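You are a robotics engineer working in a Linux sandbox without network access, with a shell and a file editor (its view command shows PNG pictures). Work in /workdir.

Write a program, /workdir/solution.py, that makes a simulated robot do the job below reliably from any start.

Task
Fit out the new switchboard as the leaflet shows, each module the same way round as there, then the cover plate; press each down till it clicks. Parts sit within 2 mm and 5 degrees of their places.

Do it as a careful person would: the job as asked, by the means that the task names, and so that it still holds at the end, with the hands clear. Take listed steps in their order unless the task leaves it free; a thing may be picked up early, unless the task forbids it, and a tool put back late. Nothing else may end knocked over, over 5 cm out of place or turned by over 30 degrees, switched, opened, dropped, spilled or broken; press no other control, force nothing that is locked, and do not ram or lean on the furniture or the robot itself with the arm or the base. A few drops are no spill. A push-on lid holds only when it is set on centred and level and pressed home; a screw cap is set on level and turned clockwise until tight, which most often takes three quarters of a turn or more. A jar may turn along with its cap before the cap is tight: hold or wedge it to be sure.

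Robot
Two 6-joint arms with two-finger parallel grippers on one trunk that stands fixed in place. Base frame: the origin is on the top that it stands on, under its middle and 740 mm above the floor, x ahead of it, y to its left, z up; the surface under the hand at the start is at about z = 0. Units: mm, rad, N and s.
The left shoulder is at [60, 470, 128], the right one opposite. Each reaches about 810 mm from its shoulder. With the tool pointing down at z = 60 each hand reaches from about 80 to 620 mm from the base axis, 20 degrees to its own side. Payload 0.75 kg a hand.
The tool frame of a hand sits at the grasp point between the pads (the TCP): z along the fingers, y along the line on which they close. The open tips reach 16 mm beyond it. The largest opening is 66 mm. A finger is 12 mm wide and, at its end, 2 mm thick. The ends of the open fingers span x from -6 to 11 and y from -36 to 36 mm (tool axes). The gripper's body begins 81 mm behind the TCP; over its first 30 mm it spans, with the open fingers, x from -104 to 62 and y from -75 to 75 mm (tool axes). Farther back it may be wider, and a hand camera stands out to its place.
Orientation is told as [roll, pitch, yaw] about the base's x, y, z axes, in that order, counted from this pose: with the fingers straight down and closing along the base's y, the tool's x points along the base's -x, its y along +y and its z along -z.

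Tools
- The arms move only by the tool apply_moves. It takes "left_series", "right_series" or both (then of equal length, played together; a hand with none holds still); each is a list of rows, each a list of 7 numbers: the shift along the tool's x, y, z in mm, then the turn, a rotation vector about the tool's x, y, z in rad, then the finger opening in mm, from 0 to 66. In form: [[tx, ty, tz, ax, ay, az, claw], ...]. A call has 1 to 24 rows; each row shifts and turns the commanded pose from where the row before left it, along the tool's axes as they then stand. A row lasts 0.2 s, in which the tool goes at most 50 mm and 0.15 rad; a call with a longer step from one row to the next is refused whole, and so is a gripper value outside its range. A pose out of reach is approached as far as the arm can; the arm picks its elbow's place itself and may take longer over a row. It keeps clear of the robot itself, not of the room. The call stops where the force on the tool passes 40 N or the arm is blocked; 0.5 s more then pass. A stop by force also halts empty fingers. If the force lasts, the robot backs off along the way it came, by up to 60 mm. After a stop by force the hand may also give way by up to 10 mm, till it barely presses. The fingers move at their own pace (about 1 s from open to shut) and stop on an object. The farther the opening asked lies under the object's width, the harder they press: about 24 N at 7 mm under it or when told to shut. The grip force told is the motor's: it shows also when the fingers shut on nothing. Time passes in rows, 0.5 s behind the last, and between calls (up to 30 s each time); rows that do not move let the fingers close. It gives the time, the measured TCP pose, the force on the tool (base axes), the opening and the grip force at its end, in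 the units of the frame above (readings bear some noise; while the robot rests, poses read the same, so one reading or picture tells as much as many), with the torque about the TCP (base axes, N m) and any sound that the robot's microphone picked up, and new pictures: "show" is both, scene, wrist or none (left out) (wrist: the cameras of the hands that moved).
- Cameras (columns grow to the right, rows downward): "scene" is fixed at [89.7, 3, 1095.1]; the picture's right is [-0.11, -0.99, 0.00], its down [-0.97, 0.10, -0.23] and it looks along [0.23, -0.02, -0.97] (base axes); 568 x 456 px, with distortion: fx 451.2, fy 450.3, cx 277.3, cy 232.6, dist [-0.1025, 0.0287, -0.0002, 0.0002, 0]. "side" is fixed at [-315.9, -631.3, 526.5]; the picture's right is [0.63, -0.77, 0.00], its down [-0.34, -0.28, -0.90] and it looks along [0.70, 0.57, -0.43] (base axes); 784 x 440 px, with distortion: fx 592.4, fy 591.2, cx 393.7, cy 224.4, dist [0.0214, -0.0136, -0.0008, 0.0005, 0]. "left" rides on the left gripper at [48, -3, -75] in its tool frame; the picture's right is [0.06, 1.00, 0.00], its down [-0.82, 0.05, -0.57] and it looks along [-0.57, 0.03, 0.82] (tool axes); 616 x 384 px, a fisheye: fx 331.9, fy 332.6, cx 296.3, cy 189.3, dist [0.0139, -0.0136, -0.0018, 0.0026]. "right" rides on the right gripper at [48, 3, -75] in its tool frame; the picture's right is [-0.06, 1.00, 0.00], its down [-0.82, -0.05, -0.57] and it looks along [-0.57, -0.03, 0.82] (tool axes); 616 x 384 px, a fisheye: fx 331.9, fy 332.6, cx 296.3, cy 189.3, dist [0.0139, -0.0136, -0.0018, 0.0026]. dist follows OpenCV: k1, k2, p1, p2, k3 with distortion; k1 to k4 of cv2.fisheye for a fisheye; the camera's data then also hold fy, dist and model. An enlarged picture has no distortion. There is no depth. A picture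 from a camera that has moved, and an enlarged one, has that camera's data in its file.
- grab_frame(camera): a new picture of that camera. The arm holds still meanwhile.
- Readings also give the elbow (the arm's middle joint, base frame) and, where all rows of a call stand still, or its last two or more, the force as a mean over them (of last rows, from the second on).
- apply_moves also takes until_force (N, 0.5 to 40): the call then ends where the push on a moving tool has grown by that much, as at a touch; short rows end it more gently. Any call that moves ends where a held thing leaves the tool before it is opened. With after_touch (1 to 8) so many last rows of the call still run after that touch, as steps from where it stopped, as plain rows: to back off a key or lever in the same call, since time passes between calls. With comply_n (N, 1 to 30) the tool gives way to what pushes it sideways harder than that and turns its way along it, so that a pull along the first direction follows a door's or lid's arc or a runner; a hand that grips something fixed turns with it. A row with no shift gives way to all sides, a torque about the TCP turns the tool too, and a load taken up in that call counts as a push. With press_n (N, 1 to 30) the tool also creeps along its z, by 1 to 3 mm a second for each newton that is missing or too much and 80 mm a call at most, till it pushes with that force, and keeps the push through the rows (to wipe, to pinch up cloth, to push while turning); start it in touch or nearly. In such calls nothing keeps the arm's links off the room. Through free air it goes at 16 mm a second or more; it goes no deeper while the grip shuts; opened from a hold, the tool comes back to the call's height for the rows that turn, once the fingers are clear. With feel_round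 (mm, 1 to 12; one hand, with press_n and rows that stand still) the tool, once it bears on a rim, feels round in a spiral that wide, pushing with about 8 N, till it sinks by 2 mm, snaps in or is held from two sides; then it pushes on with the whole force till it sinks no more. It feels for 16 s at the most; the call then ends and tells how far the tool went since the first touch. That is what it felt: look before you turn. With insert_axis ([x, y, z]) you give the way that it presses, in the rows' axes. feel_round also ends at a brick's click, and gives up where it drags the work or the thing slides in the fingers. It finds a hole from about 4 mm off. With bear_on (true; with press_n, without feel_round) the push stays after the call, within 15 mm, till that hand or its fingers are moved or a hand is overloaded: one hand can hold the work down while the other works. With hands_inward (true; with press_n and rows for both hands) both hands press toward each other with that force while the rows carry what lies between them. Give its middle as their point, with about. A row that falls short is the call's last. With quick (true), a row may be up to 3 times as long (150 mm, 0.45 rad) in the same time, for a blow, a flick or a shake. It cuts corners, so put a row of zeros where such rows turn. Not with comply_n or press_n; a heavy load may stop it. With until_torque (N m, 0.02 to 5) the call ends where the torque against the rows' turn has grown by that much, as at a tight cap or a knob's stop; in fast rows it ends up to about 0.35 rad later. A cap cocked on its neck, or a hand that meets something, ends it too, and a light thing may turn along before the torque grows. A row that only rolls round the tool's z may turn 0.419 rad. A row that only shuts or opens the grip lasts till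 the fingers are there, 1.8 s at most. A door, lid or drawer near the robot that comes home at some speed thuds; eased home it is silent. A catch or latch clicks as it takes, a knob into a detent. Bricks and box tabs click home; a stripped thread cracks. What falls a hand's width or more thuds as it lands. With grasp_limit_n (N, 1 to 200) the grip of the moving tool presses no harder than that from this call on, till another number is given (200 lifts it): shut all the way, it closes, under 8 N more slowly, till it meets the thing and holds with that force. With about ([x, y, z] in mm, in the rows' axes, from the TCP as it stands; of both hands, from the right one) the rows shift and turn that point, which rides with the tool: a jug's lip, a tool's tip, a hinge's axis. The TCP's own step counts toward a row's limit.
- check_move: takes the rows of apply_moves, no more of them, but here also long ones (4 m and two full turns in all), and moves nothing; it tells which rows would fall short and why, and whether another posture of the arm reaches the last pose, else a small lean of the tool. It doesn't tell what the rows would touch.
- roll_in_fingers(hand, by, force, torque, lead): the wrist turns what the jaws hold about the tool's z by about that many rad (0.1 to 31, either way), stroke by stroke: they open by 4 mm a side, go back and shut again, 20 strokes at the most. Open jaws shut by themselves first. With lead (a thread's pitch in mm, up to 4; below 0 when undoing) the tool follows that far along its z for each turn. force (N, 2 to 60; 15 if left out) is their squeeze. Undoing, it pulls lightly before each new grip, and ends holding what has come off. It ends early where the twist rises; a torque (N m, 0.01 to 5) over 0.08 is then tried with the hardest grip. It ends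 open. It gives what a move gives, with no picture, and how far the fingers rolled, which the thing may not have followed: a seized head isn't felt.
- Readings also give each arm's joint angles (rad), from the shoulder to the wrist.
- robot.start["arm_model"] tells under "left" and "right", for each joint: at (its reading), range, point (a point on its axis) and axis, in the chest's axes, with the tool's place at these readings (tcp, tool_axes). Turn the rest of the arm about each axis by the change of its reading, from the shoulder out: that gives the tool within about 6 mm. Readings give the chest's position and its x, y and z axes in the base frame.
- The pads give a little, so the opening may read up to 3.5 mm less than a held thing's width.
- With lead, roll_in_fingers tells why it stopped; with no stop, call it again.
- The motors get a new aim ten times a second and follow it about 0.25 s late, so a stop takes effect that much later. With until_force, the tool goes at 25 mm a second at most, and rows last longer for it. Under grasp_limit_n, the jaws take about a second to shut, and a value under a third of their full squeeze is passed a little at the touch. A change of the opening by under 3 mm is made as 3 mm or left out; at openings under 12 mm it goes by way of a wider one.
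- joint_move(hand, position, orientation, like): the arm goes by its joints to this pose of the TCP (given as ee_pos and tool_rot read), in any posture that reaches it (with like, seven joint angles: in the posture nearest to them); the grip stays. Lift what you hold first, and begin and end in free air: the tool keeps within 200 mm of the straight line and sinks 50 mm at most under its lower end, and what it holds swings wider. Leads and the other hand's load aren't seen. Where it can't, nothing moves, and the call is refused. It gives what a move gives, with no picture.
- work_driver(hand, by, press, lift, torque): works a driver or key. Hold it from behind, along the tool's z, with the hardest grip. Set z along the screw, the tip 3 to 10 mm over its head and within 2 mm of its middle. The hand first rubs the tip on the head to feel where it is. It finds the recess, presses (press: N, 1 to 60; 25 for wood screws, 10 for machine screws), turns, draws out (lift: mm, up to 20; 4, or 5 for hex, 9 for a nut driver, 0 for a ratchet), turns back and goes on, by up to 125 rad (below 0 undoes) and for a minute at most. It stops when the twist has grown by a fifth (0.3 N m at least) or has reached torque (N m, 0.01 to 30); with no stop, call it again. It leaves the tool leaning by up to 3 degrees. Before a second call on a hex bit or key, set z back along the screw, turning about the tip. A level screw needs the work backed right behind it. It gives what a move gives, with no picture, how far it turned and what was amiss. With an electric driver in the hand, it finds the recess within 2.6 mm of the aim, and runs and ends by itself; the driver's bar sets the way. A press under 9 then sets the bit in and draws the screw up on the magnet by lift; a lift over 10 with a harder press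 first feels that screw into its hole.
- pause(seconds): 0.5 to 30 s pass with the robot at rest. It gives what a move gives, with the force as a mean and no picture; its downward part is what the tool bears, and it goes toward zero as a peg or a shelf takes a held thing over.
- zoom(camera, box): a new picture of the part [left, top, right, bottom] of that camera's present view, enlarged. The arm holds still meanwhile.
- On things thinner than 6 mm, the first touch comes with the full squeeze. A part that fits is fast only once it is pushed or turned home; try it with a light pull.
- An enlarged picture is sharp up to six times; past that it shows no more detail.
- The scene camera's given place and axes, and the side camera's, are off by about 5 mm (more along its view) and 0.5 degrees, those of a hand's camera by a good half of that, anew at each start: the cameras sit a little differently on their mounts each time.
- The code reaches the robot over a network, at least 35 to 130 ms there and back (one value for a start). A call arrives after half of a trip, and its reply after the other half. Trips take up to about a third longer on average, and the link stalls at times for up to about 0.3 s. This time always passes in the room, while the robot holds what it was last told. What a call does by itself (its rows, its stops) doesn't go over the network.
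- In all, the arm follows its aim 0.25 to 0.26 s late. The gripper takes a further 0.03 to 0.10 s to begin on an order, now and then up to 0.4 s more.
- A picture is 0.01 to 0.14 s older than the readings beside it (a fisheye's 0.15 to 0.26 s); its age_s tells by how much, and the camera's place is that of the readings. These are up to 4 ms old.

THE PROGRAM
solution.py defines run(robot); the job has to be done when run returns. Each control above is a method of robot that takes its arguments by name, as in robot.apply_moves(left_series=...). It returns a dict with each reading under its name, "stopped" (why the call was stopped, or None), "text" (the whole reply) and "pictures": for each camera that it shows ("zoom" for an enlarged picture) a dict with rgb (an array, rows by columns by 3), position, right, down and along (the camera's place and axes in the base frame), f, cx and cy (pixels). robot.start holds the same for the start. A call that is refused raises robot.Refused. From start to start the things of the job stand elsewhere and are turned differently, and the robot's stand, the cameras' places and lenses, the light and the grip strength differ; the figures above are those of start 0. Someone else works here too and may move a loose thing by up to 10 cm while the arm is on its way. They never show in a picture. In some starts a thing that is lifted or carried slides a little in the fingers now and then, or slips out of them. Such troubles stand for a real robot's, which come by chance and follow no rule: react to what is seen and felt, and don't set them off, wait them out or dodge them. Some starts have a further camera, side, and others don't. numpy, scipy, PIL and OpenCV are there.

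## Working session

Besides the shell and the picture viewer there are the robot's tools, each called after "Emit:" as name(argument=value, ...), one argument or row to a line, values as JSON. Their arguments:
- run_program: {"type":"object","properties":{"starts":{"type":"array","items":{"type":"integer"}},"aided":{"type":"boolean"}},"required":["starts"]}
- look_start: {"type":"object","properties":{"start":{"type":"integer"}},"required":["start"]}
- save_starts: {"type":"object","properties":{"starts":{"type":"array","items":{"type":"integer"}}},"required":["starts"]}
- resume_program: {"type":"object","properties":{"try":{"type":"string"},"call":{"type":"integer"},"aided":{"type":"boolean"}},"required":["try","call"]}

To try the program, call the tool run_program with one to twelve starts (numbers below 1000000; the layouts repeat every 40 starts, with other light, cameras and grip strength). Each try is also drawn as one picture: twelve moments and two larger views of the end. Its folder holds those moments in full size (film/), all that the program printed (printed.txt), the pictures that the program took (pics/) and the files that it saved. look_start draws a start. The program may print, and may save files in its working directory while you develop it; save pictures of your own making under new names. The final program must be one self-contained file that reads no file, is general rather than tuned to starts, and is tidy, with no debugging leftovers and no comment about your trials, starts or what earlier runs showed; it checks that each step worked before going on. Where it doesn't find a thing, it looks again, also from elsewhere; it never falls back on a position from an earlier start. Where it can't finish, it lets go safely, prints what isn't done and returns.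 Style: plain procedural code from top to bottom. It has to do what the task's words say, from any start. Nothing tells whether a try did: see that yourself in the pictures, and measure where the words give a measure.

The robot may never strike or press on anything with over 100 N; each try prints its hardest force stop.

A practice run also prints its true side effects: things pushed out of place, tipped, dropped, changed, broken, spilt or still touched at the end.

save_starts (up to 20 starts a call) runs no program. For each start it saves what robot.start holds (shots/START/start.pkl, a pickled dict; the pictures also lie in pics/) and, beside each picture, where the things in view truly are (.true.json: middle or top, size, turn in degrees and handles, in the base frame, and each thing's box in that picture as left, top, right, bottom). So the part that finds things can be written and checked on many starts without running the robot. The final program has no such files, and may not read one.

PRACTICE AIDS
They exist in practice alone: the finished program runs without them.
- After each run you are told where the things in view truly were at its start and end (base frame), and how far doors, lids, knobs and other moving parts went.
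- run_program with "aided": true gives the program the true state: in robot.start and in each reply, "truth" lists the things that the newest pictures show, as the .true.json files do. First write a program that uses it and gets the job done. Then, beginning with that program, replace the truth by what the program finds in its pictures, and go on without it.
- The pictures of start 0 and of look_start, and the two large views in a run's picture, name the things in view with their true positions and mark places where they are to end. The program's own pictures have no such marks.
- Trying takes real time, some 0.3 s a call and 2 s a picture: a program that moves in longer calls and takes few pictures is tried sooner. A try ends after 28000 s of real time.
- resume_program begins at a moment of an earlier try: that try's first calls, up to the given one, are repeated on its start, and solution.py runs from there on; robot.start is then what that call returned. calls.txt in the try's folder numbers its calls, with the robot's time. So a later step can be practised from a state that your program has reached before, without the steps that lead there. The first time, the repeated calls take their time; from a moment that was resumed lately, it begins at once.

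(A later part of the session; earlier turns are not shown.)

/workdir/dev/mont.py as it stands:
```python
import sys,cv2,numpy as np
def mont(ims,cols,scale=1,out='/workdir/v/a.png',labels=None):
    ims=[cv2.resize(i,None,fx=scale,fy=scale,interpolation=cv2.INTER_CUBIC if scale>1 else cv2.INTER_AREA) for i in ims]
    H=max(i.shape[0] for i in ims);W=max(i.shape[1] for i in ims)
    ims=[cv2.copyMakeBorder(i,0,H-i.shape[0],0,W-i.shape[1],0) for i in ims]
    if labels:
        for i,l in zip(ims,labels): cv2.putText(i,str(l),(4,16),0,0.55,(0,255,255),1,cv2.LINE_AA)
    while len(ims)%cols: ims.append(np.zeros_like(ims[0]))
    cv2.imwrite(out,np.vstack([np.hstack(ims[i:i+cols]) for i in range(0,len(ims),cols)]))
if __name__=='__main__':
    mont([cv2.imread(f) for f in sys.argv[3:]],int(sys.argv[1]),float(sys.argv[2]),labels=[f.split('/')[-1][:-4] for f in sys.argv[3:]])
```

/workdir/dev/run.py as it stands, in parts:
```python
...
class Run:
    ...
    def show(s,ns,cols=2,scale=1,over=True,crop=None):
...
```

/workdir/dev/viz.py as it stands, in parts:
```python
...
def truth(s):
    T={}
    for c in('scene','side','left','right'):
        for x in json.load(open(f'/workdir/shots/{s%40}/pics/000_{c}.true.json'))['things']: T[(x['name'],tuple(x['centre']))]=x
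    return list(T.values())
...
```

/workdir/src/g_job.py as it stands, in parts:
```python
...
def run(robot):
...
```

```bash
cd /workdir && cat dev/hooks.py dev/trace.py dev/run.py dev/viz.py dev/ed.py dev/sum.py dev/e4.py; ls runs; nproc; free -g
```

```text
# ---- dev hooks
import pickle, time as _time
np.set_printoptions(precision=1, suppress=True, linewidth=200)
LOG = []
def show6(T): return np.r_[T[:3,3],np.degrees(Rotation.from_matrix(T[:3,:3]).as_euler('xyz'))]
def dump(): pickle.dump(LOG, open('log.pkl', 'wb'))
class Proxy:
    def __init__(s, robot):
        s._r = robot; s.start = robot.start; s.Refused = robot.Refused; s.n = 0; s.f = open('replies.txt', 'w')
    def __getattr__(s, name):
        fn = getattr(s._r, name)
        def call(**kw):
            t0 = _time.time(); r = fn(**kw); s.n += 1; t1 = _time.time(); own = t0 - getattr(s, 't1') if 't1' in s.__dict__ else 0; s.t1 = t1
            odd = [l for l in r.get('text', '').split('\n') if l.split(':')[0] not in r and 'allow a turn' not in l] + ([str(r['stopped'])] if r.get('stopped') else [])
            h = 'left' if 'left_series' in kw else 'right' if 'right_series' in kw else None
            line = f"#{s.n} t={r.get('time')} w={own:.1f}+{t1-t0:.1f} {name} {kw.get('camera', '')}"
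            if h and name == 'apply_moves': line += f"{h} rows={len(kw[h+'_series'])} claw={kw[h+'_series'][-1][6]:.0f} p={r[h+'_ee_pos']} rot={r[h+'_tool_rot']} F={r[h+'_wrist_force']} gap={r[h+'_finger_gap']} grip={r[h+'_gripper_force']} q={r[h+'_joint angles']}"
            s.f.write(line + (' | ' + ' | '.join(odd) if odd and name != 'grab_frame' else '') + '\n'); s.f.flush()
            return r
        return call

# ---- dev trace
TR = SimpleNamespace(f=None, robot=None, fits=[])
def tr(*a): print(f'#{TR.robot.n}', *a, file=TR.f, flush=True)
def _sc(r): return '%.2f/m%.2f%s/%d %s' % (r['share'], r['marks'], '/c%.2f' % r['colour'] if 'colour' in r else '', r['count'], show6(r['pose']).round(1))
def _name(part):
    for k, v in MODULES.items():
        if v is part: return k
    for k, v in enumerate(BOXES):
        if v is part: return f'box{k}'
    return 'cover' if part is COVER else 'fingers'
_look, _fit, _find = look, fit, find
VIEWS = {}
def look(arm):
    v = _look(arm); v['n'] = TR.robot.n
    VIEWS[v['n']] = dict(name=arm.name, pose=v['pose'], tool=arm.pose, mount=arm.mount, gap=arm.gap, cam={k: v[k] for k in ('f', 'fy', 'cx', 'cy', 'dist', 'model')})
    return v
DEPTH = [0]
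def fit(view, part, guess, *a, **k):
    r = _fit(view, part, guess, *a, **k)
    if not DEPTH[0] and 'n' in view and _name(part) != 'fingers':
        TR.fits.append((view['n'], _name(part), guess, r)); tr('   fit', _name(part), _sc(r))
    return r
def find(view, part, guess, *a, **k):
    DEPTH[0] += 1; rs = _find(view, part, guess, *a, **k); DEPTH[0] -= 1
    TR.fits.append((view['n'], _name(part), guess, rs[0])); tr('   find in', view['n'], _name(part), ' | '.join(_sc(r) for r in rs[:2]))
    return rs
def _wrap(name, say):
    inner = globals()[name]
    def outer(*a, **k):
        r = inner(*a, **k); tr(name, say(r, *a)); return r
    globals()[name] = outer
def _short(r): return show6(r).round(1) if isinstance(r, np.ndarray) and r.shape == (4, 4) else r
for _n in 'calibrate_camera seek_box confirm_module insert_module set_on_ledge seat_height seat_module press_top put_back cover_height lay_cover fit_cover line_up press'.split():
    if _n in globals(): _wrap(_n, lambda r, *a: f'{a[0].name} {_short(r)} F={a[0].force}')
_wrap('calibrate_joints', lambda r, arm: f'{r} {np.degrees(arm.error)} {show6(arm.box)}')
_wrap('grasp', lambda r, arm, part, pose, grip, *a: f'{arm.name} {_name(part)} {r} gap {arm.gap} lean {np.degrees(np.arcsin(grip[2,0])):.0f} held {show6(inverse(arm.load.pose)@frame(TIP,DOWN_AXES)) if arm.load else None}')
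_wrap('observe', lambda r, arm, *a: f'{r} held {show6(inverse(arm.load.pose)@frame(TIP,DOWN_AXES)) if arm.load else None} at {show6(inverse(arm.box)@arm.pose@arm.load.pose) if arm.load else None}')
_wrap('fit_module', lambda r, arm, step, *a: f'STEP {step} {r[0].name} {r[1]}')
_run = run
def run(robot):
    TR.robot = Proxy(robot); TR.f = open('trace.txt', 'w')
    try: _run(TR.robot)
    finally: pickle.dump((VIEWS, TR.fits), open('fits.pkl', 'wb'))
exec(open('/workdir/dev/viz.py').read())
from PIL import Image
class Run:
        s.path=path if '/' in path else glob.glob(f'/workdir/runs/{path}*')[0]
        s.V,s.F=pickle.load(open(s.path+'/fits.pkl','rb'))
        s.files=dict(zip(s.V,sorted((f for f in glob.glob(s.path+'/pics/*.png') if '/000_' not in f),key=lambda f:int(f.split('/')[-1].split('_')[0]))))
    def view(s,n):
        d=s.V[n]; rgb=np.array(Image.open(s.files[n]).convert('RGB'))
        v=make_view(dict(d['cam'],rgb=rgb),d['pose']); mask_fingers(v,d['mount'],d['gap']); v['tool']=d['tool']; v['n']=n
        return v
    def part(s,name):
        return MODULES[name] if name in MODULES else COVER if name=='cover' else BOXES[int(name[3:])]
    def items(s,n):
        out={}
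        for m,name,g,r in s.F:
            if m==n and (name not in out or r['count']>out[name]['count']): out[name]=r
        return [(s.part(k),r['pose']) for k,r in out.items()]
    def show(s,ns,cols=2,scale=1,over=True,crop=None):
        ims=[]
        for n in ns:
            im=draw(s.view(n),s.items(n) if over else [],scale=scale,mask=False)
            if crop: im=im[crop[1]*scale:crop[3]*scale,crop[0]*scale:crop[2]*scale].copy()
            cv2.putText(im,str(n),(5,18),0,0.6,(0,255,255),2); ims.append(im)
        while len(ims)%cols: ims.append(0*ims[0])
        cv2.imwrite('/workdir/v/a.png',np.vstack([np.hstack(ims[i:i+cols]) for i in range(0,len(ims),cols)]))
import sys,pickle,json,glob,time
sys.path.insert(0,'/workdir/dev')
from mont import mont
exec(''.join(open(f).read() for f in sorted(glob.glob('/workdir/src/*.py'))))
np.set_printoptions(precision=2,suppress=True,linewidth=200)
def draw(view,items,gamma=0.75,scale=1,mask=True):
    im=(255*(view['rgb'][:,:,::-1]/255.)**gamma).astype(np.uint8)
    if mask: im[cv2.morphologyEx(view['free'],cv2.MORPH_GRADIENT,np.ones((2,2),np.uint8))>0]=(255,0,255)
    im=cv2.resize(im,None,fx=scale,fy=scale,interpolation=cv2.INTER_CUBIC)
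    for k,(part,pose) in enumerate(items):
        e,t,a,tr,bl=find_edges(view,part,pose,2,[x for j,x in enumerate(items) if j!=k])
        px=project(view,apply(inverse(view['pose'])@pose,e[:,:3]))
        for u,v,w in zip(px+a*bl[:,None]*.3,t,tr):
            cv2.circle(im,tuple(np.round((u+.5)*scale-.5).astype(int)),1 if scale>1 else 0,(0,255,0) if w>.3 and norm(u-v)<1 else (0,0,255),-1)
    return im
def truth(s):
    T={}
    for c in('scene','side','left','right'):
        for x in json.load(open(f'/workdir/shots/{s%40}/pics/000_{c}.true.json'))['things']: T[(x['name'],tuple(x['centre']))]=x
    return list(T.values())
def tpose(s,name,z):
    t=[x for x in truth(s) if x['name']==name][0];return flat(*t['centre'][:2],z,np.radians(t['yaw']))
def show6(T): return np.r_[T[:3,3],np.degrees(Rotation.from_matrix(T[:3,:3]).as_euler('xyz'))]
def sub(path,a,b):
    path='/workdir/'+path
    s=open(path).read(); assert s.count(a)==1,(path,a,s.count(a)); open(path,'w').write(s.replace(a,b))
def redef(path,name,text):
    "replace a top-level function (or append if absent)"
    import re
    path='/workdir/'+path; s=open(path).read()
    m=re.search(r'^def '+name+r'\(.*?(?=^\S|\Z)',s,re.S|re.M)
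    assert m,name
    open(path,'w').write(s[:m.start()]+(text.strip('\n')+'\n\n\n' if text.strip() else '')+s[m.end():])
import sys,glob,re
for d in sorted(glob.glob('/workdir/runs/%s_*'%sys.argv[1]),key=lambda d:int(d.split('start')[-1])):
    t=open(d+'/trace.txt').read(); r=open(d+'/replies.txt').read()
    c=lambda p:len(re.findall(p,t))
    odd=[(m[0],m[1][:45]) for m in re.findall(r'^(#\d+).* \| ((?!heard: snap).*)$',r,re.M)]
    print(d.split('/')[-1],'steps',c('STEP \d+ \w+ True'),'cover',c('fit_cover \w+ True'),'ledge',c('set_on_ledge'),'graspF',c('grasp \w+ \w+ False'),'confN',c('confirm_module \w+ None'),'lineF',c('line_up \w+ False'),'line',c('line_up'),'top',c('press_top'),'obsF',c('observe False'),'putback',c('put_back'),odd[:6])

def run(robot):
    robot = Proxy(robot); f = open('out.txt', 'w')
    arm = make_arm(robot, 'left')
    move(arm, pointing_down(280, 470, 150))
    def chk(tag, goal):
        j = solve(arm, goal, arm.aim); ps = waypoints(arm, j, 45.0)
        ps = [ps[i] for i in np.unique(np.linspace(0, len(ps) - 1, 24).round().astype(int))]
        r = robot.check_move(left_series=[[*map(float, as_six(inverse(a) @ b)), 60.0] for a, b in zip(ps, ps[1:])])
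        print(tag, len(ps) - 1, 'q', np.round(j, 2).tolist(), 'str %.0f' % wrist_of(arm, goal)[0], r['text'].replace('\n', ' / ')[:330], file=f, flush=True)
    for z in (45, 130):
        for x in (200, 170, 140):
            for yaw in (0, 1.57, 2.9):
                chk(f'near x{x} z{z} yaw{yaw}', pointing_down(x, 470, z, yaw))
    for lean in (0.8, 1.2):
        for head in (0, 0.8, 1.57, 2.36, 3.14, -2.36, -1.57, -0.8):
            goal = frame((300, 90, 70), turn(head * UP) @ turn((0, lean, 0)) @ DOWN_AXES)
            chk(f'lean{lean} wrist toward {head} camz {goal[2,0]:.1f}', goal)
    for x in (200, 180, 160, 140):
        ok = move(arm, pointing_down(x, 470, 70)); print('real', x, ok, arm.joints.round(2).tolist(), arm.aim.round(2).tolist(), arm.force, file=f, flush=True)
    move(arm, pointing_down(280, 470, 150))
003_start26
004_start1
004_start11
004_start13
004_start19
004_start25
004_start30
005_start0
006_start0
007_start0
008_start0
009_start0
009_start13
009_start2
009_start29
010_start29
011_start29
012_start39
013_start0
014_start0
014_start22
014_start6
014_start9
015_start0
015_start13
015_start22
015_start39
015_start5
015_start9
016_start0
017_start1
017_start12
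017_start13
017_start17
017_start2
017_start20
017_start21
017_start3
017_start37
017_start39
017_start5
017_start7
2
               total        used        free      shared  buff/cache   available
Mem:               3           0           3           0           0           3
Swap:              0           0           0
```

```bash
cd /workdir && grep -n "STEP" runs/017_start5/trace.txt; awk '/STEP 2 /{f=1} f' runs/017_start5/trace.txt | grep -v "   fit white" | cut -c1-200 | head -90
```

```text
56:#71 fit_module STEP 0 left True
124:#127 fit_module STEP 1 left True
165:#167 fit_module STEP 2 left True
1394:#255 fit_module STEP 3 left False
#167 fit_module STEP 2 left True
#167    find in 23 white 0.98/m1.00/c1.00/161 [328.8 233.7  20.5   0.3   0.6 -95. ] | 0.80/m1.00/c1.00/150 [419.9 281.1  20.7   1.    0.5 -95.3]
#167    find in 26 white 0.99/m1.00/c1.00/160 [418.4 280.6  19.9   0.4  -1.1 -95.9] | 0.82/m1.00/c1.00/150 [341.6 394.7  20.2   0.1   0.8 -94.8]
#171    find in 171 white 0.61/m0.37/c0.00/97 [421.6 226.8  20.8   1.3  -1.  -93.9] | 0.56/m0.37/c0.00/83 [408.9 226.5  18.8  -0.7  -0.5 -95.3]
#174    find in 174 white 0.80/m0.03/c0.00/129 [422.6 335.8  20.7  -0.3  -1.5  85.3] | 0.59/m0.37/c0.00/103 [409.4 228.2  20.6  -0.2  -0.4 -95.2]
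#177    find in 177 white 0.85/m0.24/c0.00/137 [420.9 336.1  20.5   0.6  -1.2  84.7] | 0.65/m0.00/c0.00/117 [410.9 227.5  19.4  -0.8  -0.6 -95.6]
#177 confirm_module left None F=-1.8
#182    find in 182 white 0.82/m1.00/c1.00/104 [425.6 389.   20.   -0.1   1.3 -95.3] | 0.38/m0.52/c0.67/56 [424.1 393.6  17.6   0.5   0.1 -75.5]
#182 confirm_module left [425.6 389.   20.   -0.1   1.3 -95.3] F=-0.9
#193 grasp left white True gap 42.9 lean 15 held [  0.2   0.    4.8   0.1  14.8 180. ]
#197    fit box3 0.90/m0.94/504 [347.3 -56.7  46.5   0.1   0.1   4.3]
#197 observe True held [  1.9   0.2  10.2   0.2   6.5 179.9] at [11.5 31.5 48.8  0.2 -9.2  0. ]
#200    fit box3 0.89/m0.84/471 [347.  -56.4  46.5   0.2   0.1   4.2]
#200 observe True held [  3.5   0.2   9.9   0.1  -3.9 179.8] at [ 13.1  32.8  32.7  -0.5 -10.3   0.2]
#203    fit box3 0.92/m0.86/430 [347.9 -58.3  47.    0.2   0.1   4.2]
#203 observe True held [  5.6   1.   15.4  -0.1   5.9 179.8] at [ 5.6 38.  23.5  0.1 10.  -0.1]
#206    fit box3 0.89/m0.84/473 [347.1 -56.6  46.7   0.3   0.1   4.1]
#206 observe True held [  7.4   1.7  17.5   0.2  -6.  179.9] at [ 14.5  32.5  25.8   0.6 -11.6  -0.3]
#209    fit box3 0.93/m0.91/446 [348.  -58.4  47.4   0.2   0.    4.2]
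#209 observe True held [  8.5   1.8  19.6   0.1  -5.3 179.9] at [ 4.3 43.  38.3 -0.4 -0.1  0.2]
#212    fit box3 0.92/m0.90/446 [347.1 -57.2  46.8   0.2   0.    4.1]
#212 observe True held [   5.6    1.9   22.6    0.3    9.5 -180. ] at [ 1.6 43.8 24.3  0.7 15.4  0.1]
#215    fit box3 0.88/m0.92/521 [347.2 -56.4  46.5   0.2   0.1   4.3]
#215 observe True held [   0.3    1.8   22.4    0.5   19.4 -180. ] at [13.2 32.4 35.   0.3 10.   0.2]
#218    fit box3 0.85/m0.88/506 [347.4 -56.7  46.6   0.2   0.1   4.3]
#218 observe True held [  -0.1    1.9   24.1    0.4   32.6 -179.9] at [ 6.3 33.1 20.6 -0.2 13.5 -0.4]
#221    fit box3 0.92/m0.91/508 [348.  -56.6  46.9   0.2   0.2   4.5]
#221 observe True held [  -0.1    1.9   23.8    0.6   32.3 -180. ] at [12.  33.  20.2 -0.2 -0.4  0.3]
#221 line_up left True F=-0.2
#226    fit box3 0.92/m0.91/507 [347.9 -56.6  46.8   0.3   0.2   4.4]
#226 observe True held [   0.1    1.9   23.2    0.6   32.3 -179.6] at [10.4 34.3 19.5  0.4 -0.1 -0.6]
#229    fit box3 0.92/m0.95/519 [347.9 -56.6  46.8   0.2   0.1   4.5]
#229 observe True held [  -0.1    1.9   24.     0.6   32.2 -179.7] at [11.9 31.3 27.7 -0.5 -0.2  0.1]
#232    fit box3 0.94/m0.92/515 [347.5 -56.6  46.7   0.2   0.1   4.4]
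#232 observe True held [ -4.3   2.   20.9   0.4  44.3 179.9] at [11.7 32.3 26.  -0.5 12.3  0.1]
#235    fit box3 0.93/m0.93/537 [348.  -56.8  47.2   0.2   0.1   4.5]
#235 observe True held [  -0.     1.8   23.     0.5   32.5 -179.9] at [ 12.5  33.4  18.4   0.4 -11.5  -0.2]
#238    fit box3 0.93/m0.92/512 [347.9 -56.6  46.6   0.3   0.2   4.5]
#238 observe True held [ -0.2   1.6  17.4   0.5  32.7 180. ] at [11.8 34.5 29.6 -0.  -0.1  0.5]
#241    fit box3 0.93/m0.91/512 [347.8 -56.8  46.8   0.3   0.1   4.4]
#241 observe True held [   1.7    1.5   16.9    0.5   20.8 -179.9] at [ 13.4  32.4  25.2  -0.4 -11.9   0.2]
#244    fit box3 0.92/m0.96/537 [347.3 -56.8  46.6   0.2   0.1   4.3]
#244 observe True held [  1.7   1.1  15.7   0.4  21.  180. ] at [12.6 33.6 23.2  0.1  0.  -0.3]
#244 line_up left True F=-1.9
#250 press left False F=0.9
#252 insert_module left True F=0.0
#255    fit box4 0.77/m0.87/598 [347.6 -56.6  46.7   0.2   0.2   4.4]
#255 seat_height left None F=-4.7
#255 seat_module left False F=-4.7
#255 fit_module STEP 3 left False
```

```bash
cd /workdir && awk '/STEP 0 /{f=1} f' runs/017_start39/trace.txt | cut -c1-220 | head -50; grep -n "" runs/017_start39/replies.txt | sed -n 75,125p | cut -c1-260
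```

```text
#58 fit_module STEP 0 left True
#58    find in 23 white 0.96/m1.00/c1.00/164 [217.3 436.9  20.4   0.2   0.3 -91.5] | 0.86/m1.00/c1.00/140 [213.8 275.3  20.    0.4   2.1 -91.2]
#58    find in 26 white 0.99/m1.00/c1.00/162 [300.5 327.2  20.2   0.3   0.2 -91.3] | 0.90/m1.00/c1.00/163 [216.4 436.1  20.   -0.1   0.3 -91.6]
#62    find in 62 white 0.87/m1.00/c1.00/109 [215.1 436.1  21.3   0.6  -0.8 -91.2] | 0.24/m0.00/c1.00/37 [223.8 386.2  19.3  -0.5   0.4 178.1]
#62 confirm_module left [215.1 436.1  21.3   0.6  -0.8 -91.2] F=1.8
#65    fit white 0.98/m1.00/123 [214.9 436.6  22.2  -0.1  -0.9 -91.2]
#66 grasp left white False gap 59.9 lean 22 held None
#70    find in 70 white 0.87/m1.00/c0.99/110 [214.8 436.3  21.8   0.1  -1.1 -91. ] | 0.22/m0.00/c1.00/35 [222.8 388.9  25.3  -0.3   0.  179.3]
#70 confirm_module left [214.8 436.3  21.8   0.1  -1.1 -91. ] F=3.0
#73    fit white 0.86/m1.00/108 [215.3 436.3  21.8   0.1  -0.6 -91.1]
#74 grasp left white False gap 59.9 lean 15 held None
#78    find in 78 white 0.86/m1.00/c1.00/108 [214.8 436.   21.7   0.   -1.  -91.2] | 0.32/m0.40/c0.68/50 [223.6 384.8  18.7  -0.6   0.3 178.1]
#78 confirm_module left [214.8 436.   21.7   0.   -1.  -91.2] F=0.4
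#81    fit white 0.86/m1.00/108 [215.1 436.4  21.8  -0.3  -0.6 -91.2]
#84    fit white 0.87/m1.00/110 [215.3 436.3  22.2  -0.5  -0.7 -91.1]
#85 grasp left white False gap 59.9 lean 15 held None
#89    find in 89 white 0.89/m1.00/c1.00/112 [214.8 436.2  22.    0.1  -1.2 -91.5] | 0.28/m0.04/c1.00/44 [223.  389.1  24.3  -0.5   0.1 178.7]
#89 confirm_module left [214.8 436.2  22.    0.1  -1.2 -91.5] F=2.4
#92    fit white 0.95/m1.00/139 [215.2 436.5  22.   -0.5  -0.4 -91.3]
#95    fit white 0.93/m1.00/135 [215.2 436.5  21.9  -0.2  -0.1 -91.3]
#98    fit white 0.93/m1.00/135 [215.2 436.5  21.9  -0.3  -0.  -91.3]
#99 grasp left white False gap 59.9 lean 15 held None
#103    find in 103 white 0.87/m1.00/c1.00/109 [215.1 436.3  21.4   0.1  -0.8 -91.6] | 0.38/m0.37/c0.95/60 [ 222.5  388.7   27.1   -0.6   -0.2 -179.1]
#103 confirm_module left [215.1 436.3  21.4   0.1  -0.8 -91.6] F=1.8
#106    fit white 0.92/m1.00/134 [215.2 436.4  22.   -0.3   0.1 -91.4]
#109    fit white 0.93/m1.00/135 [215.1 436.6  22.   -0.3  -0.  -91.4]
#110 grasp left white False gap 59.9 lean 15 held None
#114    find in 114 white 0.83/m1.00/c1.00/105 [214.8 436.   22.2  -0.4  -1.3 -91.2] | 0.32/m0.34/c1.00/50 [223.2 386.2  22.6   0.7   0.1 178.9]
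#114 confirm_module left [214.8 436.   22.2  -0.4  -1.3 -91.2] F=0.0
#117    fit white 0.84/m1.00/106 [215.5 436.4  22.   -0.1  -0.5 -91.3]
#118 grasp left white False gap 59.9 lean 15 held None
#122    find in 122 white 0.86/m1.00/c1.00/125 [214.9 436.   21.3  -0.2  -0.1 -91.5] | 0.33/m0.38/c0.96/52 [222.9 387.7  25.   -1.2  -0.6 178.6]
#122 confirm_module left [214.9 436.   21.3  -0.2  -0.1 -91.5] F=2.6
#125    fit white 0.82/m1.00/103 [215.3 436.3  22.   -0.1  -0.3 -91.4]
#126 grasp left white False gap 59.9 lean 15 held None
#130    find in 130 white 0.88/m1.00/c1.00/111 [214.6 436.2  22.    0.1  -1.1 -91.5] | 0.32/m0.25/c0.83/50 [223.3 385.6  21.5   1.4   0.7 177.8]
#130 confirm_module left [214.6 436.2  22.    0.1  -1.1 -91.5] F=2.6
#133    fit white 0.96/m1.00/139 [215.2 436.4  21.9   0.1  -0.2 -91.3]
#134 grasp left white False gap 59.9 lean 15 held None
#134 fit_module STEP 1 left False
75:#75 t=86.0 w=0.0+2.0 apply_moves left rows=3 claw=60 p=[212.1, 430.6, 122.6] rot=[-0.009, 0.232, -1.599] F=[-0.5, 0.5, -4.7] gap=59.9 grip=0.1 q=[0.511, -0.56, 0.0, 2.461, -0.206, 1.365, -1.031]
76:#76 t=86.8 w=0.0+1.1 apply_moves left rows=1 claw=60 p=[213.9, 435.4, 121.5] rot=[-0.017, 0.246, -1.592] F=[-1.1, -0.9, 1.0] gap=59.9 grip=0.0 q=[0.49, -0.548, 0.0, 2.459, -0.216, 1.365, -1.04]
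77:#77 t=87.9 w=0.0+1.4 pause 
78:#78 t=None w=0.0+3.9 grab_frame left
79:#79 t=89.7 w=0.1+2.3 apply_moves left rows=4 claw=60 p=[215.1, 426.5, 62.6] rot=[-0.007, 0.232, -1.592] F=[0.3, -0.4, 4.4] gap=59.9 grip=0.2 q=[0.522, -0.419, 0.0, 2.59, -0.225, 1.103, -0.955]
80:#80 t=90.8 w=0.0+1.3 pause 
81:#81 t=None w=0.0+2.2 grab_frame left
82:#82 t=91.7 w=0.0+1.2 apply_moves left rows=5 claw=60 p=[215.2, 426.1, 62.1] rot=[-0.007, 0.232, -1.592] F=[-0.2, 0.8, 4.4] gap=59.9 grip=0.0 q=[0.524, -0.417, 0.0, 2.592, -0.225, 1.1, -0.953]
83:#83 t=92.8 w=0.0+1.4 pause 
84:#84 t=None w=0.0+1.9 grab_frame left
85:#85 t=93.7 w=0.0+1.7 apply_moves left rows=1 claw=60 p=[215.2, 426.1, 61.7] rot=[-0.007, 0.234, -1.593] F=[-0.1, -0.8, 4.2] gap=59.9 grip=0.0 q=[0.524, -0.417, 0.0, 2.592, -0.225, 1.098, -0.953]
86:#86 t=94.9 w=0.0+1.6 apply_moves left rows=3 claw=60 p=[213.5, 427.2, 122.0] rot=[-0.014, 0.242, -1.597] F=[1.0, 0.7, -4.5] gap=59.9 grip=0.1 q=[0.532, -0.538, 0.0, 2.45, -0.211, 1.367, -1.007]
87:#87 t=95.9 w=0.0+1.2 apply_moves left rows=1 claw=60 p=[213.9, 433.4, 123.9] rot=[-0.009, 0.239, -1.604] F=[3.7, -3.0, 3.5] gap=59.9 grip=0.2 q=[0.501, -0.56, 0.0, 2.456, -0.215, 1.367, -1.047]
88:#88 t=97.0 w=0.0+1.4 pause 
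89:#89 t=None w=0.0+2.8 grab_frame left
90:#90 t=98.8 w=0.1+2.2 apply_moves left rows=5 claw=60 p=[214.9, 430.5, 63.3] rot=[-0.005, 0.236, -1.6] F=[0.5, -0.2, 3.7] gap=59.9 grip=0.1 q=[0.51, -0.431, 0.0, 2.597, -0.232, 1.103, -0.974]
91:#91 t=99.8 w=0.0+2.1 pause 
92:#92 t=None w=0.0+2.8 grab_frame left
93:#93 t=100.8 w=0.0+1.0 apply_moves left rows=1 claw=60 p=[215.1, 428.8, 60.0] rot=[-0.011, 0.239, -1.602] F=[-0.8, 1.8, 2.9] gap=59.9 grip=0.1 q=[0.517, -0.414, 0.0, 2.597, -0.232, 1.093, -0.962]
94:#94 t=101.8 w=0.0+1.3 pause 
95:#95 t=None w=0.0+1.5 grab_frame left
96:#96 t=102.8 w=0.0+1.1 apply_moves left rows=5 claw=60 p=[215.0, 428.8, 59.8] rot=[-0.012, 0.239, -1.602] F=[0.0, 2.1, 2.6] gap=59.9 grip=0.0 q=[0.517, -0.414, 0.0, 2.599, -0.232, 1.091, -0.962]
97:#97 t=103.8 w=0.0+1.5 pause 
98:#98 t=None w=0.0+2.1 grab_frame left
99:#99 t=104.7 w=0.0+0.9 apply_moves left rows=1 claw=60 p=[214.9, 428.8, 59.7] rot=[-0.012, 0.239, -1.602] F=[-0.7, 1.0, 2.2] gap=59.9 grip=0.0 q=[0.518, -0.412, 0.0, 2.599, -0.232, 1.091, -0.962]
100:#100 t=106.2 w=0.0+2.4 apply_moves left rows=4 claw=60 p=[214.2, 427.9, 123.6] rot=[-0.014, 0.243, -1.599] F=[0.8, 0.5, -4.9] gap=59.9 grip=0.0 q=[0.525, -0.543, 0.0, 2.447, -0.209, 1.372, -1.018]
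101:#101 t=107.0 w=0.0+1.1 apply_moves left rows=1 claw=60 p=[213.9, 434.8, 123.3] rot=[-0.011, 0.241, -1.607] F=[3.5, -2.6, 2.9] gap=59.9 grip=0.1 q=[0.494, -0.56, 0.0, 2.457, -0.216, 1.367, -1.054]
102:#102 t=108.1 w=0.0+1.3 pause 
103:#103 t=None w=0.0+2.1 grab_frame left
104:#104 t=109.8 w=0.1+2.3 apply_moves left rows=5 claw=60 p=[215.2, 428.3, 61.7] rot=[-0.009, 0.239, -1.602] F=[0.0, -0.6, 3.6] gap=59.9 grip=0.1 q=[0.522, -0.419, 0.0, 2.595, -0.234, 1.098, -0.962]
105:#105 t=110.9 w=0.0+1.2 pause 
106:#106 t=None w=0.0+3.6 grab_frame left
107:#107 t=111.8 w=0.0+1.2 apply_moves left rows=5 claw=60 p=[214.9, 428.4, 61.2] rot=[-0.009, 0.239, -1.604] F=[0.4, 0.5, 3.9] gap=59.9 grip=0.0 q=[0.522, -0.417, 0.0, 2.597, -0.234, 1.096, -0.962]
108:#108 t=112.9 w=0.0+1.2 pause 
109:#109 t=None w=0.0+1.8 grab_frame left
110:#110 t=113.8 w=0.0+1.0 apply_moves left rows=1 claw=60 p=[214.6, 428.6, 60.8] rot=[-0.01, 0.239, -1.604] F=[-0.1, 0.3, 3.7] gap=59.9 grip=0.1 q=[0.522, -0.417, 0.0, 2.597, -0.234, 1.096, -0.962]
111:#111 t=115.0 w=0.0+1.6 apply_moves left rows=3 claw=60 p=[213.0, 430.7, 122.8] rot=[-0.009, 0.244, -1.606] F=[1.5, 0.3, -4.3] gap=59.9 grip=0.0 q=[0.52, -0.553, 0.0, 2.456, -0.215, 1.367, -1.028]
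112:#112 t=116.0 w=0.0+1.1 apply_moves left rows=1 claw=60 p=[214.8, 434.2, 124.0] rot=[-0.007, 0.239, -1.607] F=[4.5, -2.1, 0.9] gap=59.9 grip=0.1 q=[0.494, -0.56, 0.0, 2.456, -0.216, 1.365, -1.058]
113:#113 t=117.0 w=0.0+1.3 pause 
114:#114 t=None w=0.0+3.4 grab_frame left
115:#115 t=118.8 w=0.1+2.3 apply_moves left rows=5 claw=60 p=[213.8, 427.3, 64.3] rot=[-0.018, 0.234, -1.599] F=[-0.3, 0.0, 3.5] gap=59.9 grip=0.1 q=[0.518, -0.424, 0.0, 2.588, -0.22, 1.115, -0.967]
116:#116 t=119.9 w=0.0+1.3 pause 
117:#117 t=None w=0.0+2.5 grab_frame left
118:#118 t=120.8 w=0.0+1.1 apply_moves left rows=1 claw=60 p=[213.5, 427.5, 62.9] rot=[-0.023, 0.236, -1.6] F=[-1.6, 0.7, 3.1] gap=59.9 grip=0.1 q=[0.518, -0.419, 0.0, 2.588, -0.22, 1.114, -0.967]
119:#119 t=122.0 w=0.0+1.7 apply_moves left rows=3 claw=60 p=[212.7, 429.5, 124.2] rot=[-0.026, 0.234, -1.611] F=[0.4, -1.3, -4.1] gap=59.9 grip=0.0 q=[0.51, -0.548, 0.0, 2.447, -0.201, 1.377, -1.049]
120:#120 t=122.8 w=0.0+1.2 apply_moves left rows=1 claw=60 p=[215.3, 434.3, 123.2] rot=[-0.009, 0.243, -1.59] F=[5.4, -3.3, 2.4] gap=59.9 grip=0.1 q=[0.492, -0.552, 0.0, 2.454, -0.216, 1.365, -1.038]
121:#121 t=123.9 w=0.0+1.4 pause 
122:#122 t=None w=0.0+3.1 grab_frame left
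123:#123 t=125.7 w=0.1+2.1 apply_moves left rows=5 claw=60 p=[214.6, 426.4, 63.0] rot=[-0.012, 0.251, -1.601] F=[0.3, 0.0, 4.3] gap=59.9 grip=0.1 q=[0.539, -0.412, 0.0, 2.587, -0.237, 1.114, -0.941]
124:#124 t=126.8 w=0.0+1.3 pause 
125:#125 t=None w=0.0+2.1 grab_frame left
```

```bash
cd /workdir && cat runs/016_start0/out.txt | cut -c1-330; python3 - <<'E'
exec(open('/workdir/dev/viz.py').read())
st=pickle.load(open('shots/39/start.pkl','rb'))
print(st['arm_model']['left'])
rows=[]
for s in range(40):
    T=truth(s)
    ms=[(np.hypot(t['centre'][0]-60,t['centre'][1]-470),t['name'],t['centre'],t['yaw']) for t in T if 'tray' not in t['name'] and t['centre'][1]>100 and t['centre'][2]<40]
    ms.sort(key=lambda m:m[0]); rows.append((ms[0][0],s,ms[0][1:],ms[1][0]))
for r in sorted(rows)[:14]: print(r)
E
```

```text
near x200 z45 yaw0 3 q [-0.0, -0.55, 2.73, 0.0, 0.97, -0.0] str 182 every row is in reach
near x200 z45 yaw1.57 12 q [-0.0, -0.55, 2.73, 0.0, 0.97, 1.57] str 182 left hand would fall short: row 10, 11, 12 (row 10: the arm would meet the robot's body; short by 5.0 mm and 0.052 rad; no clear posture reaches the last pose from here)
near x200 z45 yaw2.9 21 q [-0.0, -0.55, 2.73, 0.0, 0.97, 2.9] str 182 every row is in reach
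near x170 z45 yaw0 4 q [-0.0, -0.71, 2.8, 0.0, 1.05, -0.0] str 161 left hand would fall short: row 4 (row 4: the arm would meet the robot's body; short by 20.0 mm and 0.0 rad; no clear posture reaches the last pose from here)
near x170 z45 yaw1.57 12 q [-0.0, -0.71, 2.8, 0.0, 1.05, 1.57] str 161 left hand would fall short: row 8, 9, 10, 11, 12 (row 8: the arm would meet the robot's body; short by 5.0 mm and 0.052 rad; no clear posture reaches the last pose from here)
near x170 z45 yaw2.9 21 q [-0.0, -0.71, 2.8, 0.0, 1.05, 2.9] str 161 left hand would fall short: row 15, 16, 17, 18, 19, 20, 21 (row 15: the arm would meet the robot's body; short by 7.0 mm and 0.122 rad; no clear posture reaches the last pose from here)
near x140 z45 yaw0 4 q [-0.0, -0.89, 2.87, 0.0, 1.16, -0.0] str 142 left hand would fall short: row 3, 4 (row 3: the arm would meet the robot's body; short by 9.0 mm and 0.0 rad; no clear posture reaches the last pose from here)
near x140 z45 yaw1.57 12 q [-0.0, -0.89, 2.87, 0.0, 1.16, 1.57] str 142 left hand would fall short: row 7, 8, 9, 10, 11, 12 (row 7: the arm would meet the robot's body; short by 7.0 mm and 0.052 rad; no clear posture reaches the last pose from here)
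near x140 z45 yaw2.9 21 q [-0.0, -0.89, 2.87, 0.0, 1.16, 2.9] str 142 left hand would fall short: row 12, 13, 14, 15, 16, 17, 18, 19, 20, 21 (row 12: the arm would meet the robot's body; short by 4.0 mm and 0.07 rad; no clear posture reaches the last pose from here)
near x200 z130 yaw0 2 q [-0.0, -0.72, 2.5, 0.0, 1.36, -0.0] str 246 every row is in reach
near x200 z130 yaw1.57 12 q [-0.0, -0.72, 2.5, 0.0, 1.36, 1.57] str 246 every row is in reach
near x200 z130 yaw2.9 21 q [-0.0, -0.72, 2.5, 0.0, 1.36, 2.9] str 246 every row is in reach
near x170 z130 yaw0 3 q [-0.0, -0.85, 2.56, 0.0, 1.44, -0.0] str 230 every row is in reach
near x170 z130 yaw1.57 12 q [-0.0, -0.85, 2.56, 0.0, 1.44, 1.57] str 230 every row is in reach
near x170 z130 yaw2.9 21 q [-0.0, -0.85, 2.56, 0.0, 1.44, 2.9] str 230 every row is in reach
near x140 z130 yaw0 4 q [-0.0, -1.0, 2.61, 0.0, 1.53, -0.0] str 217 every row is in reach
near x140 z130 yaw1.57 12 q [-0.0, -1.0, 2.61, 0.0, 1.53, 1.57] str 217 left hand would fall short: row 12 (row 12: the arm would meet the robot's body; short by 10.0 mm and 0.105 rad; no clear posture reaches the last pose from here; it does with the tool turned by [0.0, 0.262, 0.0] rad about the base axes)
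near x140 z130 yaw2.9 21 q [-0.0, -1.0, 2.61, 0.0, 1.53, 2.9] str 217 every row is in reach
lean0.8 wrist toward 0 camz 0.7 14 q [0.78, 0.78, 1.09, 0.55, 1.85, 0.77] str 546 every row is in reach
lean0.8 wrist toward 0.8 camz 0.7 13 q [0.68, 0.46, 1.68, 0.86, 1.24, 1.09] str 446 every row is in reach
lean0.8 wrist toward 1.57 camz 0.7 14 q [0.78, 0.19, 2.12, 1.24, 0.57, 1.34] str 347 every row is in reach
lean0.8 wrist toward 2.36 camz 0.7 18 q [1.11, 0.13, 2.22, 1.68, -0.24, 1.69] str 322 left hand would fall short: row 16, 17, 18 (row 16: joint 6 at its end (1 is at the shoulder); short by 16.0 mm and 0.122 rad; another posture of the arm reaches the last pose)
lean0.8 wrist toward 3.14 camz 0.7 23 q [1.32, 0.33, 1.89, -1.0, 0.97, -1.2] str 400 every row is in reach
lean0.8 wrist toward -2.36 camz 0.7 22 q [1.29, 0.64, 1.35, -0.68, 1.6, -0.93] str 507 every row is in reach
lean0.8 wrist toward -1.57 camz 0.7 20 q [1.14, 0.95, 0.77, -0.36, 2.14, -0.51] str 582 every row is in reach
lean0.8 wrist toward -0.8 camz 0.7 17 q [0.96, 1.06, 0.56, 0.15, 2.31, 0.21] str 596 left hand would fall short: row 17 (row 17: joint 5 at its end (1 is at the shoulder); short by 12.0 mm and 0.035 rad; no clear posture reaches the last pose from here; it does with the tool turned by [-0.192, -0.175, 0.0] rad about the base axe
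lean1.2 wrist toward 0 camz 0.9 17 q [0.73, 1.01, 0.88, 0.84, 2.15, 0.86] str 571 every row is in reach
lean1.2 wrist toward 0.8 camz 0.9 15 q [0.59, 0.6, 1.69, 1.17, 1.46, 0.83] str 445 every row is in reach
lean1.2 wrist toward 1.57 camz 0.9 16 q [0.68, 0.31, 2.27, 1.96, 0.9, 0.56] str 309 every row is in reach
lean1.2 wrist toward 2.36 camz 0.9 23 q [1.16, 0.24, 2.41, 3.67, 0.75, -0.26] str 271 every row is in reach
lean1.2 wrist toward 3.14 camz 0.9 23 q [1.43, 0.47, 1.97, 1.72, -1.2, 2.38] str 384 left hand would fall short: row 12, 13, 14, 15, 16, 17, 18, 19, 20, 21, 22, 23 (row 12: joint 6 at its end (1 is at the shoulder); short by 16.0 mm and 0.122 rad; no clear posture reaches the last pose from here; it does with the tool turned by 
lean1.2 wrist toward -2.36 camz 0.9 23 q [1.36, 0.82, 1.26, -0.95, 1.84, -0.87] str 523 left hand would fall short: row 22, 23 (row 22: the arm would meet the robot's body; short by 5.0 mm and 0.035 rad; no clear posture reaches the last pose from here; it does with the tool turned by [0.175, -0.087, 0.175] rad about the base ax
lean1.2 wrist toward -1.57 camz 0.9 23 q [1.17, 1.38, 0.14, -0.8, 2.66, -0.89] str 615 left hand would fall short: row 21, 22, 23 (row 21: joint 5 at its end (1 is at the shoulder); short by 10.0 mm and 0.035 rad; no clear posture reaches the last pose from here; it does with the tool turned by [0.017, -0.192, -0.489] rad about 
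lean1.2 wrist toward -0.8 camz 0.9 20 q [0.95, 1.2, 0.5, 0.14, 2.63, 0.16] str 633 left hand would fall short: row 18, 19, 20 (row 18: joint 5 at its end (1 is at the shoulder); short by 15.0 mm and 0.052 rad; no clear posture reaches the last pose from here; it does with the tool turned by [-0.401, -0.332, 0.0] rad about the ba
real 200 True [-0.01, -0.64, 2.68, 0.0, 1.1, -0.02] [-0.01, -0.63, 2.68, -0.0, 1.09, -0.01] 1.8
real 180 False [-0.01, -0.7, 2.7, 0.0, 1.13, -0.01] [-0.01, -0.7, 2.7, 0.0, 1.13, -0.01] 1.6
real 160 False [-0.01, -0.7, 2.7, 0.0, 1.13, -0.01] [-0.01, -0.7, 2.7, 0.0, 1.13, -0.01] -0.3
real 140 False [-0.01, -0.7, 2.71, 0.0, 1.13, -0.01] [-0.01, -0.7, 2.71, 0.0, 1.13, -0.01] 0.7
{'at': [0.39479, -0.37909, 0.0, 1.81776, -0.00122, 1.71514, 0.39357], 'range': [[-3.05433, 3.05433], [-1.81514, 1.22173], [0.0, 0.0], [0.03491, 3.10669], [-3.05433, 3.05433], [-1.8326, 2.19911], [-3.05433, 3.05433]], 'point': [[60.0, 470.0, -48.0], [60.0, 470.0, 0.0], [60.0, 470.0, 0.0], [8.6, 491.4, 300.8], [191.6, 415.2, 327.1], [283.1, 377.0, 340.3], [282.0, 377.6, 235.6]], 'axis': [[0.0, 0.0, -1.0], [0.3847, 0.9231, 0.0], [0.0, 0.0, 0.0], [0.3847, 0.9231, 0.0], [-0.915, 0.3813, -0.1318], [0.3845, 0.9231, 0.0013], [0.0107, -0.0058, 0.9999]], 'slides': [False, False, False, False, False, False, False], 'tcp': [281.0, 378.2, 140.6], 'tool_axes': [[-1.0, 0.0002, 0.0099], [0.0003, 1.0, 0.0058], [-0.0099, 0.0058, -0.9999]]}
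(np.float64(158.8238017426859), 18, ('white switch module', [217.0, 446.0, 20.0], -85.0), np.float64(178.94133116750865))
(np.float64(159.8780785473731), 39, ('white switch module', [216.0, 435.0, 20.0], -91.0), np.float64(178.23860412379804))
(np.float64(170.6282508847817), 12, ('white switch module', [227.0, 435.0, 20.0], -90.0), np.float64(188.76705220985997))
(np.float64(172.6267650163207), 25, ('white switch module', [230.0, 440.0, 20.0], -89.0), np.float64(190.07893097342483))
(np.float64(189.952625672824), 37, ('white switch module', [249.0, 451.0, 20.0], -99.0), np.float64(194.42736432920137))
(np.float64(200.63897926375125), 14, ('white switch module', [260.0, 454.0, 20.0], -102.0), np.float64(200.8606482116395))
(np.float64(231.21634890292685), 28, ('white switch module', [291.0, 460.0, 20.0], -93.0), np.float64(235.58013498595335))
(np.float64(251.57503850740042), 15, ('white switch module', [311.0, 453.0, 20.0], -98.0), np.float64(252.8813951242756))
(np.float64(251.7180962902747), 11, ('white switch module', [299.0, 391.0, 20.0], -76.0), np.float64(284.01584462842914))
(np.float64(258.36601943754135), 19, ('white switch module', [312.0, 413.0, 20.0], -93.0), np.float64(273.1300056749533))
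(np.float64(266.0018796926067), 38, ('white switch module', [314.0, 391.0, 20.0], -83.0), np.float64(292.48076859855246))
(np.float64(266.80704638371157), 24, ('white switch module', [325.0, 439.0, 20.0], -82.0), np.float64(285.3383955937231))
(np.float64(266.98689106396216), 30, ('white switch module', [311.0, 379.0, 20.0], -77.0), np.float64(298.4845054605012))
(np.float64(270.22398117117586), 0, ('white switch module', [321.0, 400.0, 20.0], -87.0), np.float64(290.34117861577954))
```

```bash
cd /workdir && python3 -W ignore - <<'E'
exec(open('/workdir/dev/run.py').read()); R=Run('017_start5'); print(list(R.V)); R.show([188,191,197,200,203,209],2,1,True)
E
sed -n 183,215p runs/017_start5/replies.txt | cut -c1-220
```

```text
[4, 7, 10, 14, 17, 20, 23, 26, 29, 32, 37, 40, 43, 46, 49, 54, 57, 60, 63, 71, 75, 78, 81, 84, 89, 92, 95, 98, 103, 108, 113, 116, 119, 127, 131, 134, 137, 140, 143, 148, 151, 154, 157, 167, 171, 174, 177, 182, 185, 188, 191, 197, 200, 203, 206, 209, 212, 215, 218, 221, 226, 229, 232, 235, 238, 241, 244, 255]
#183 t=192.7 w=0.1+2.4 apply_moves left rows=5 claw=60 p=[431.2, 390.3, 63.2] rot=[-0.016, 0.251, 1.52] F=[1.9, -0.3, 3.0] gap=59.9 grip=0.1 q=[0.08, 0.188, 0.0, 1.925, 0.295, 1.025, 1.449]
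#184 t=193.7 w=0.0+1.3 pause 
#185 t=None w=0.0+1.5 grab_frame left
#186 t=195.2 w=0.0+1.8 apply_moves left rows=4 claw=60 p=[433.0, 393.4, 45.7] rot=[-0.01, 0.253, 1.52] F=[0.8, 0.1, 3.8] gap=59.9 grip=0.0 q=[0.072, 0.227, 0.0, 1.937, 0.305, 0.984, 1.421]
#187 t=196.2 w=0.0+1.2 pause 
#188 t=None w=0.0+1.7 grab_frame left
#189 t=197.2 w=0.0+1.9 apply_moves left rows=2 claw=60 p=[431.7, 392.7, 42.0] rot=[-0.003, 0.262, 1.524] F=[-0.4, -0.6, 2.9] gap=59.9 grip=0.1 q=[0.068, 0.236, 0.0, 1.943, 0.319, 0.979, 1.41]
#190 t=198.3 w=0.0+2.2 pause 
#191 t=None w=0.0+1.7 grab_frame left
#192 t=199.8 w=0.0+2.9 apply_moves left rows=1 claw=0 p=[430.8, 392.6, 41.4] rot=[0.002, 0.266, 1.526] F=[-3.1, -0.4, 2.0] gap=42.9 grip=32.8 q=[0.066, 0.236, 0.0, 1.944, 0.323, 0.983, 1.408]
#193 t=201.4 w=0.0+3.2 apply_moves left rows=5 claw=0 p=[429.0, 393.0, 124.9] rot=[0.018, 0.265, 1.531] F=[1.7, -0.7, -4.8] gap=42.9 grip=33.2 q=[0.066, 0.113, 0.0, 1.805, 0.281, 1.246, 1.501]
#194 t=206.8 w=0.0+10.0 apply_moves left rows=24 claw=0 p=[342.3, 147.5, 122.6] rot=[-0.005, 0.234, -1.794] F=[-5.7, 7.4, -1.2] gap=42.9 grip=32.3 q=[0.932, 0.377, 0.0, 1.422, -0.175, 1.501, -0.836]
#195 t=209.1 w=0.0+4.8 apply_moves left rows=9 claw=0 p=[348.3, -30.5, 121.5] rot=[0.033, 0.264, -3.037] F=[-7.1, 15.4, -4.2] gap=42.5 grip=32.9 q=[1.129, 0.775, 0.0, 0.752, -0.239, 1.496, -1.909]
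#196 t=210.2 w=0.0+2.8 pause 
#197 t=None w=0.0+2.6 grab_frame left
#198 t=213.7 w=0.8+6.4 apply_moves left rows=11 claw=0 p=[353.9, -28.3, 107.2] rot=[0.037, 0.107, -3.04] F=[-4.8, 7.9, -0.4] gap=42.5 grip=32.2 q=[1.066, 0.846, 0.0, 0.644, -0.084, 1.574, -1.981]
#199 t=214.8 w=0.0+1.9 pause 
#200 t=None w=0.0+2.1 grab_frame left
#201 t=218.4 w=0.8+6.5 apply_moves left rows=11 claw=0 p=[356.4, -24.6, 106.8] rot=[0.028, -0.072, -3.051] F=[-5.4, 8.2, -1.6] gap=42.5 grip=32.5 q=[1.005, 1.016, 0.0, 0.318, 0.079, 1.815, -2.026]
#202 t=219.4 w=0.0+1.7 pause 
#203 t=None w=0.0+1.6 grab_frame left
#204 t=223.2 w=0.8+6.8 apply_moves left rows=12 claw=0 p=[357.8, -28.2, 108.3] rot=[0.022, 0.089, -3.044] F=[13.1, -21.4, 1.9] gap=42.5 grip=32.4 q=[1.056, 0.894, 0.0, 0.552, -0.073, 1.639, -1.997]
#205 t=224.3 w=0.0+2.4 pause 
#206 t=None w=0.0+2.0 grab_frame left
#207 t=228.2 w=0.7+6.8 apply_moves left rows=13 claw=0 p=[355.8, -18.6, 123.4] rot=[0.035, -0.096, -3.044] F=[-4.8, 7.2, 0.1] gap=42.5 grip=32.8 q=[0.991, 1.009, 0.0, 0.278, 0.105, 1.868, -2.023]
#208 t=229.3 w=0.0+1.9 pause 
#209 t=None w=0.0+1.8 grab_frame left
#210 t=230.7 w=0.6+2.3 apply_moves left rows=1 claw=0 p=[355.2, -17.2, 109.2] rot=[0.014, -0.109, -3.044] F=[7.5, -12.5, -1.9] gap=42.5 grip=32.0 q=[0.99, 1.004, 0.0, 0.337, 0.105, 1.838, -2.028]
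#211 t=231.8 w=0.0+1.7 pause 
#212 t=None w=0.0+1.7 grab_frame left
#213 t=236.4 w=0.6+8.0 apply_moves left rows=17 claw=0 p=[355.9, -27.6, 120.2] rot=[0.035, 0.155, -3.035] F=[8.3, -16.2, 1.0] gap=42.5 grip=32.1 q=[1.079, 0.831, 0.0, 0.635, -0.131, 1.583, -1.967]
#214 t=237.5 w=0.0+2.2 pause 
#215 t=None w=0.0+1.7 grab_frame left
```

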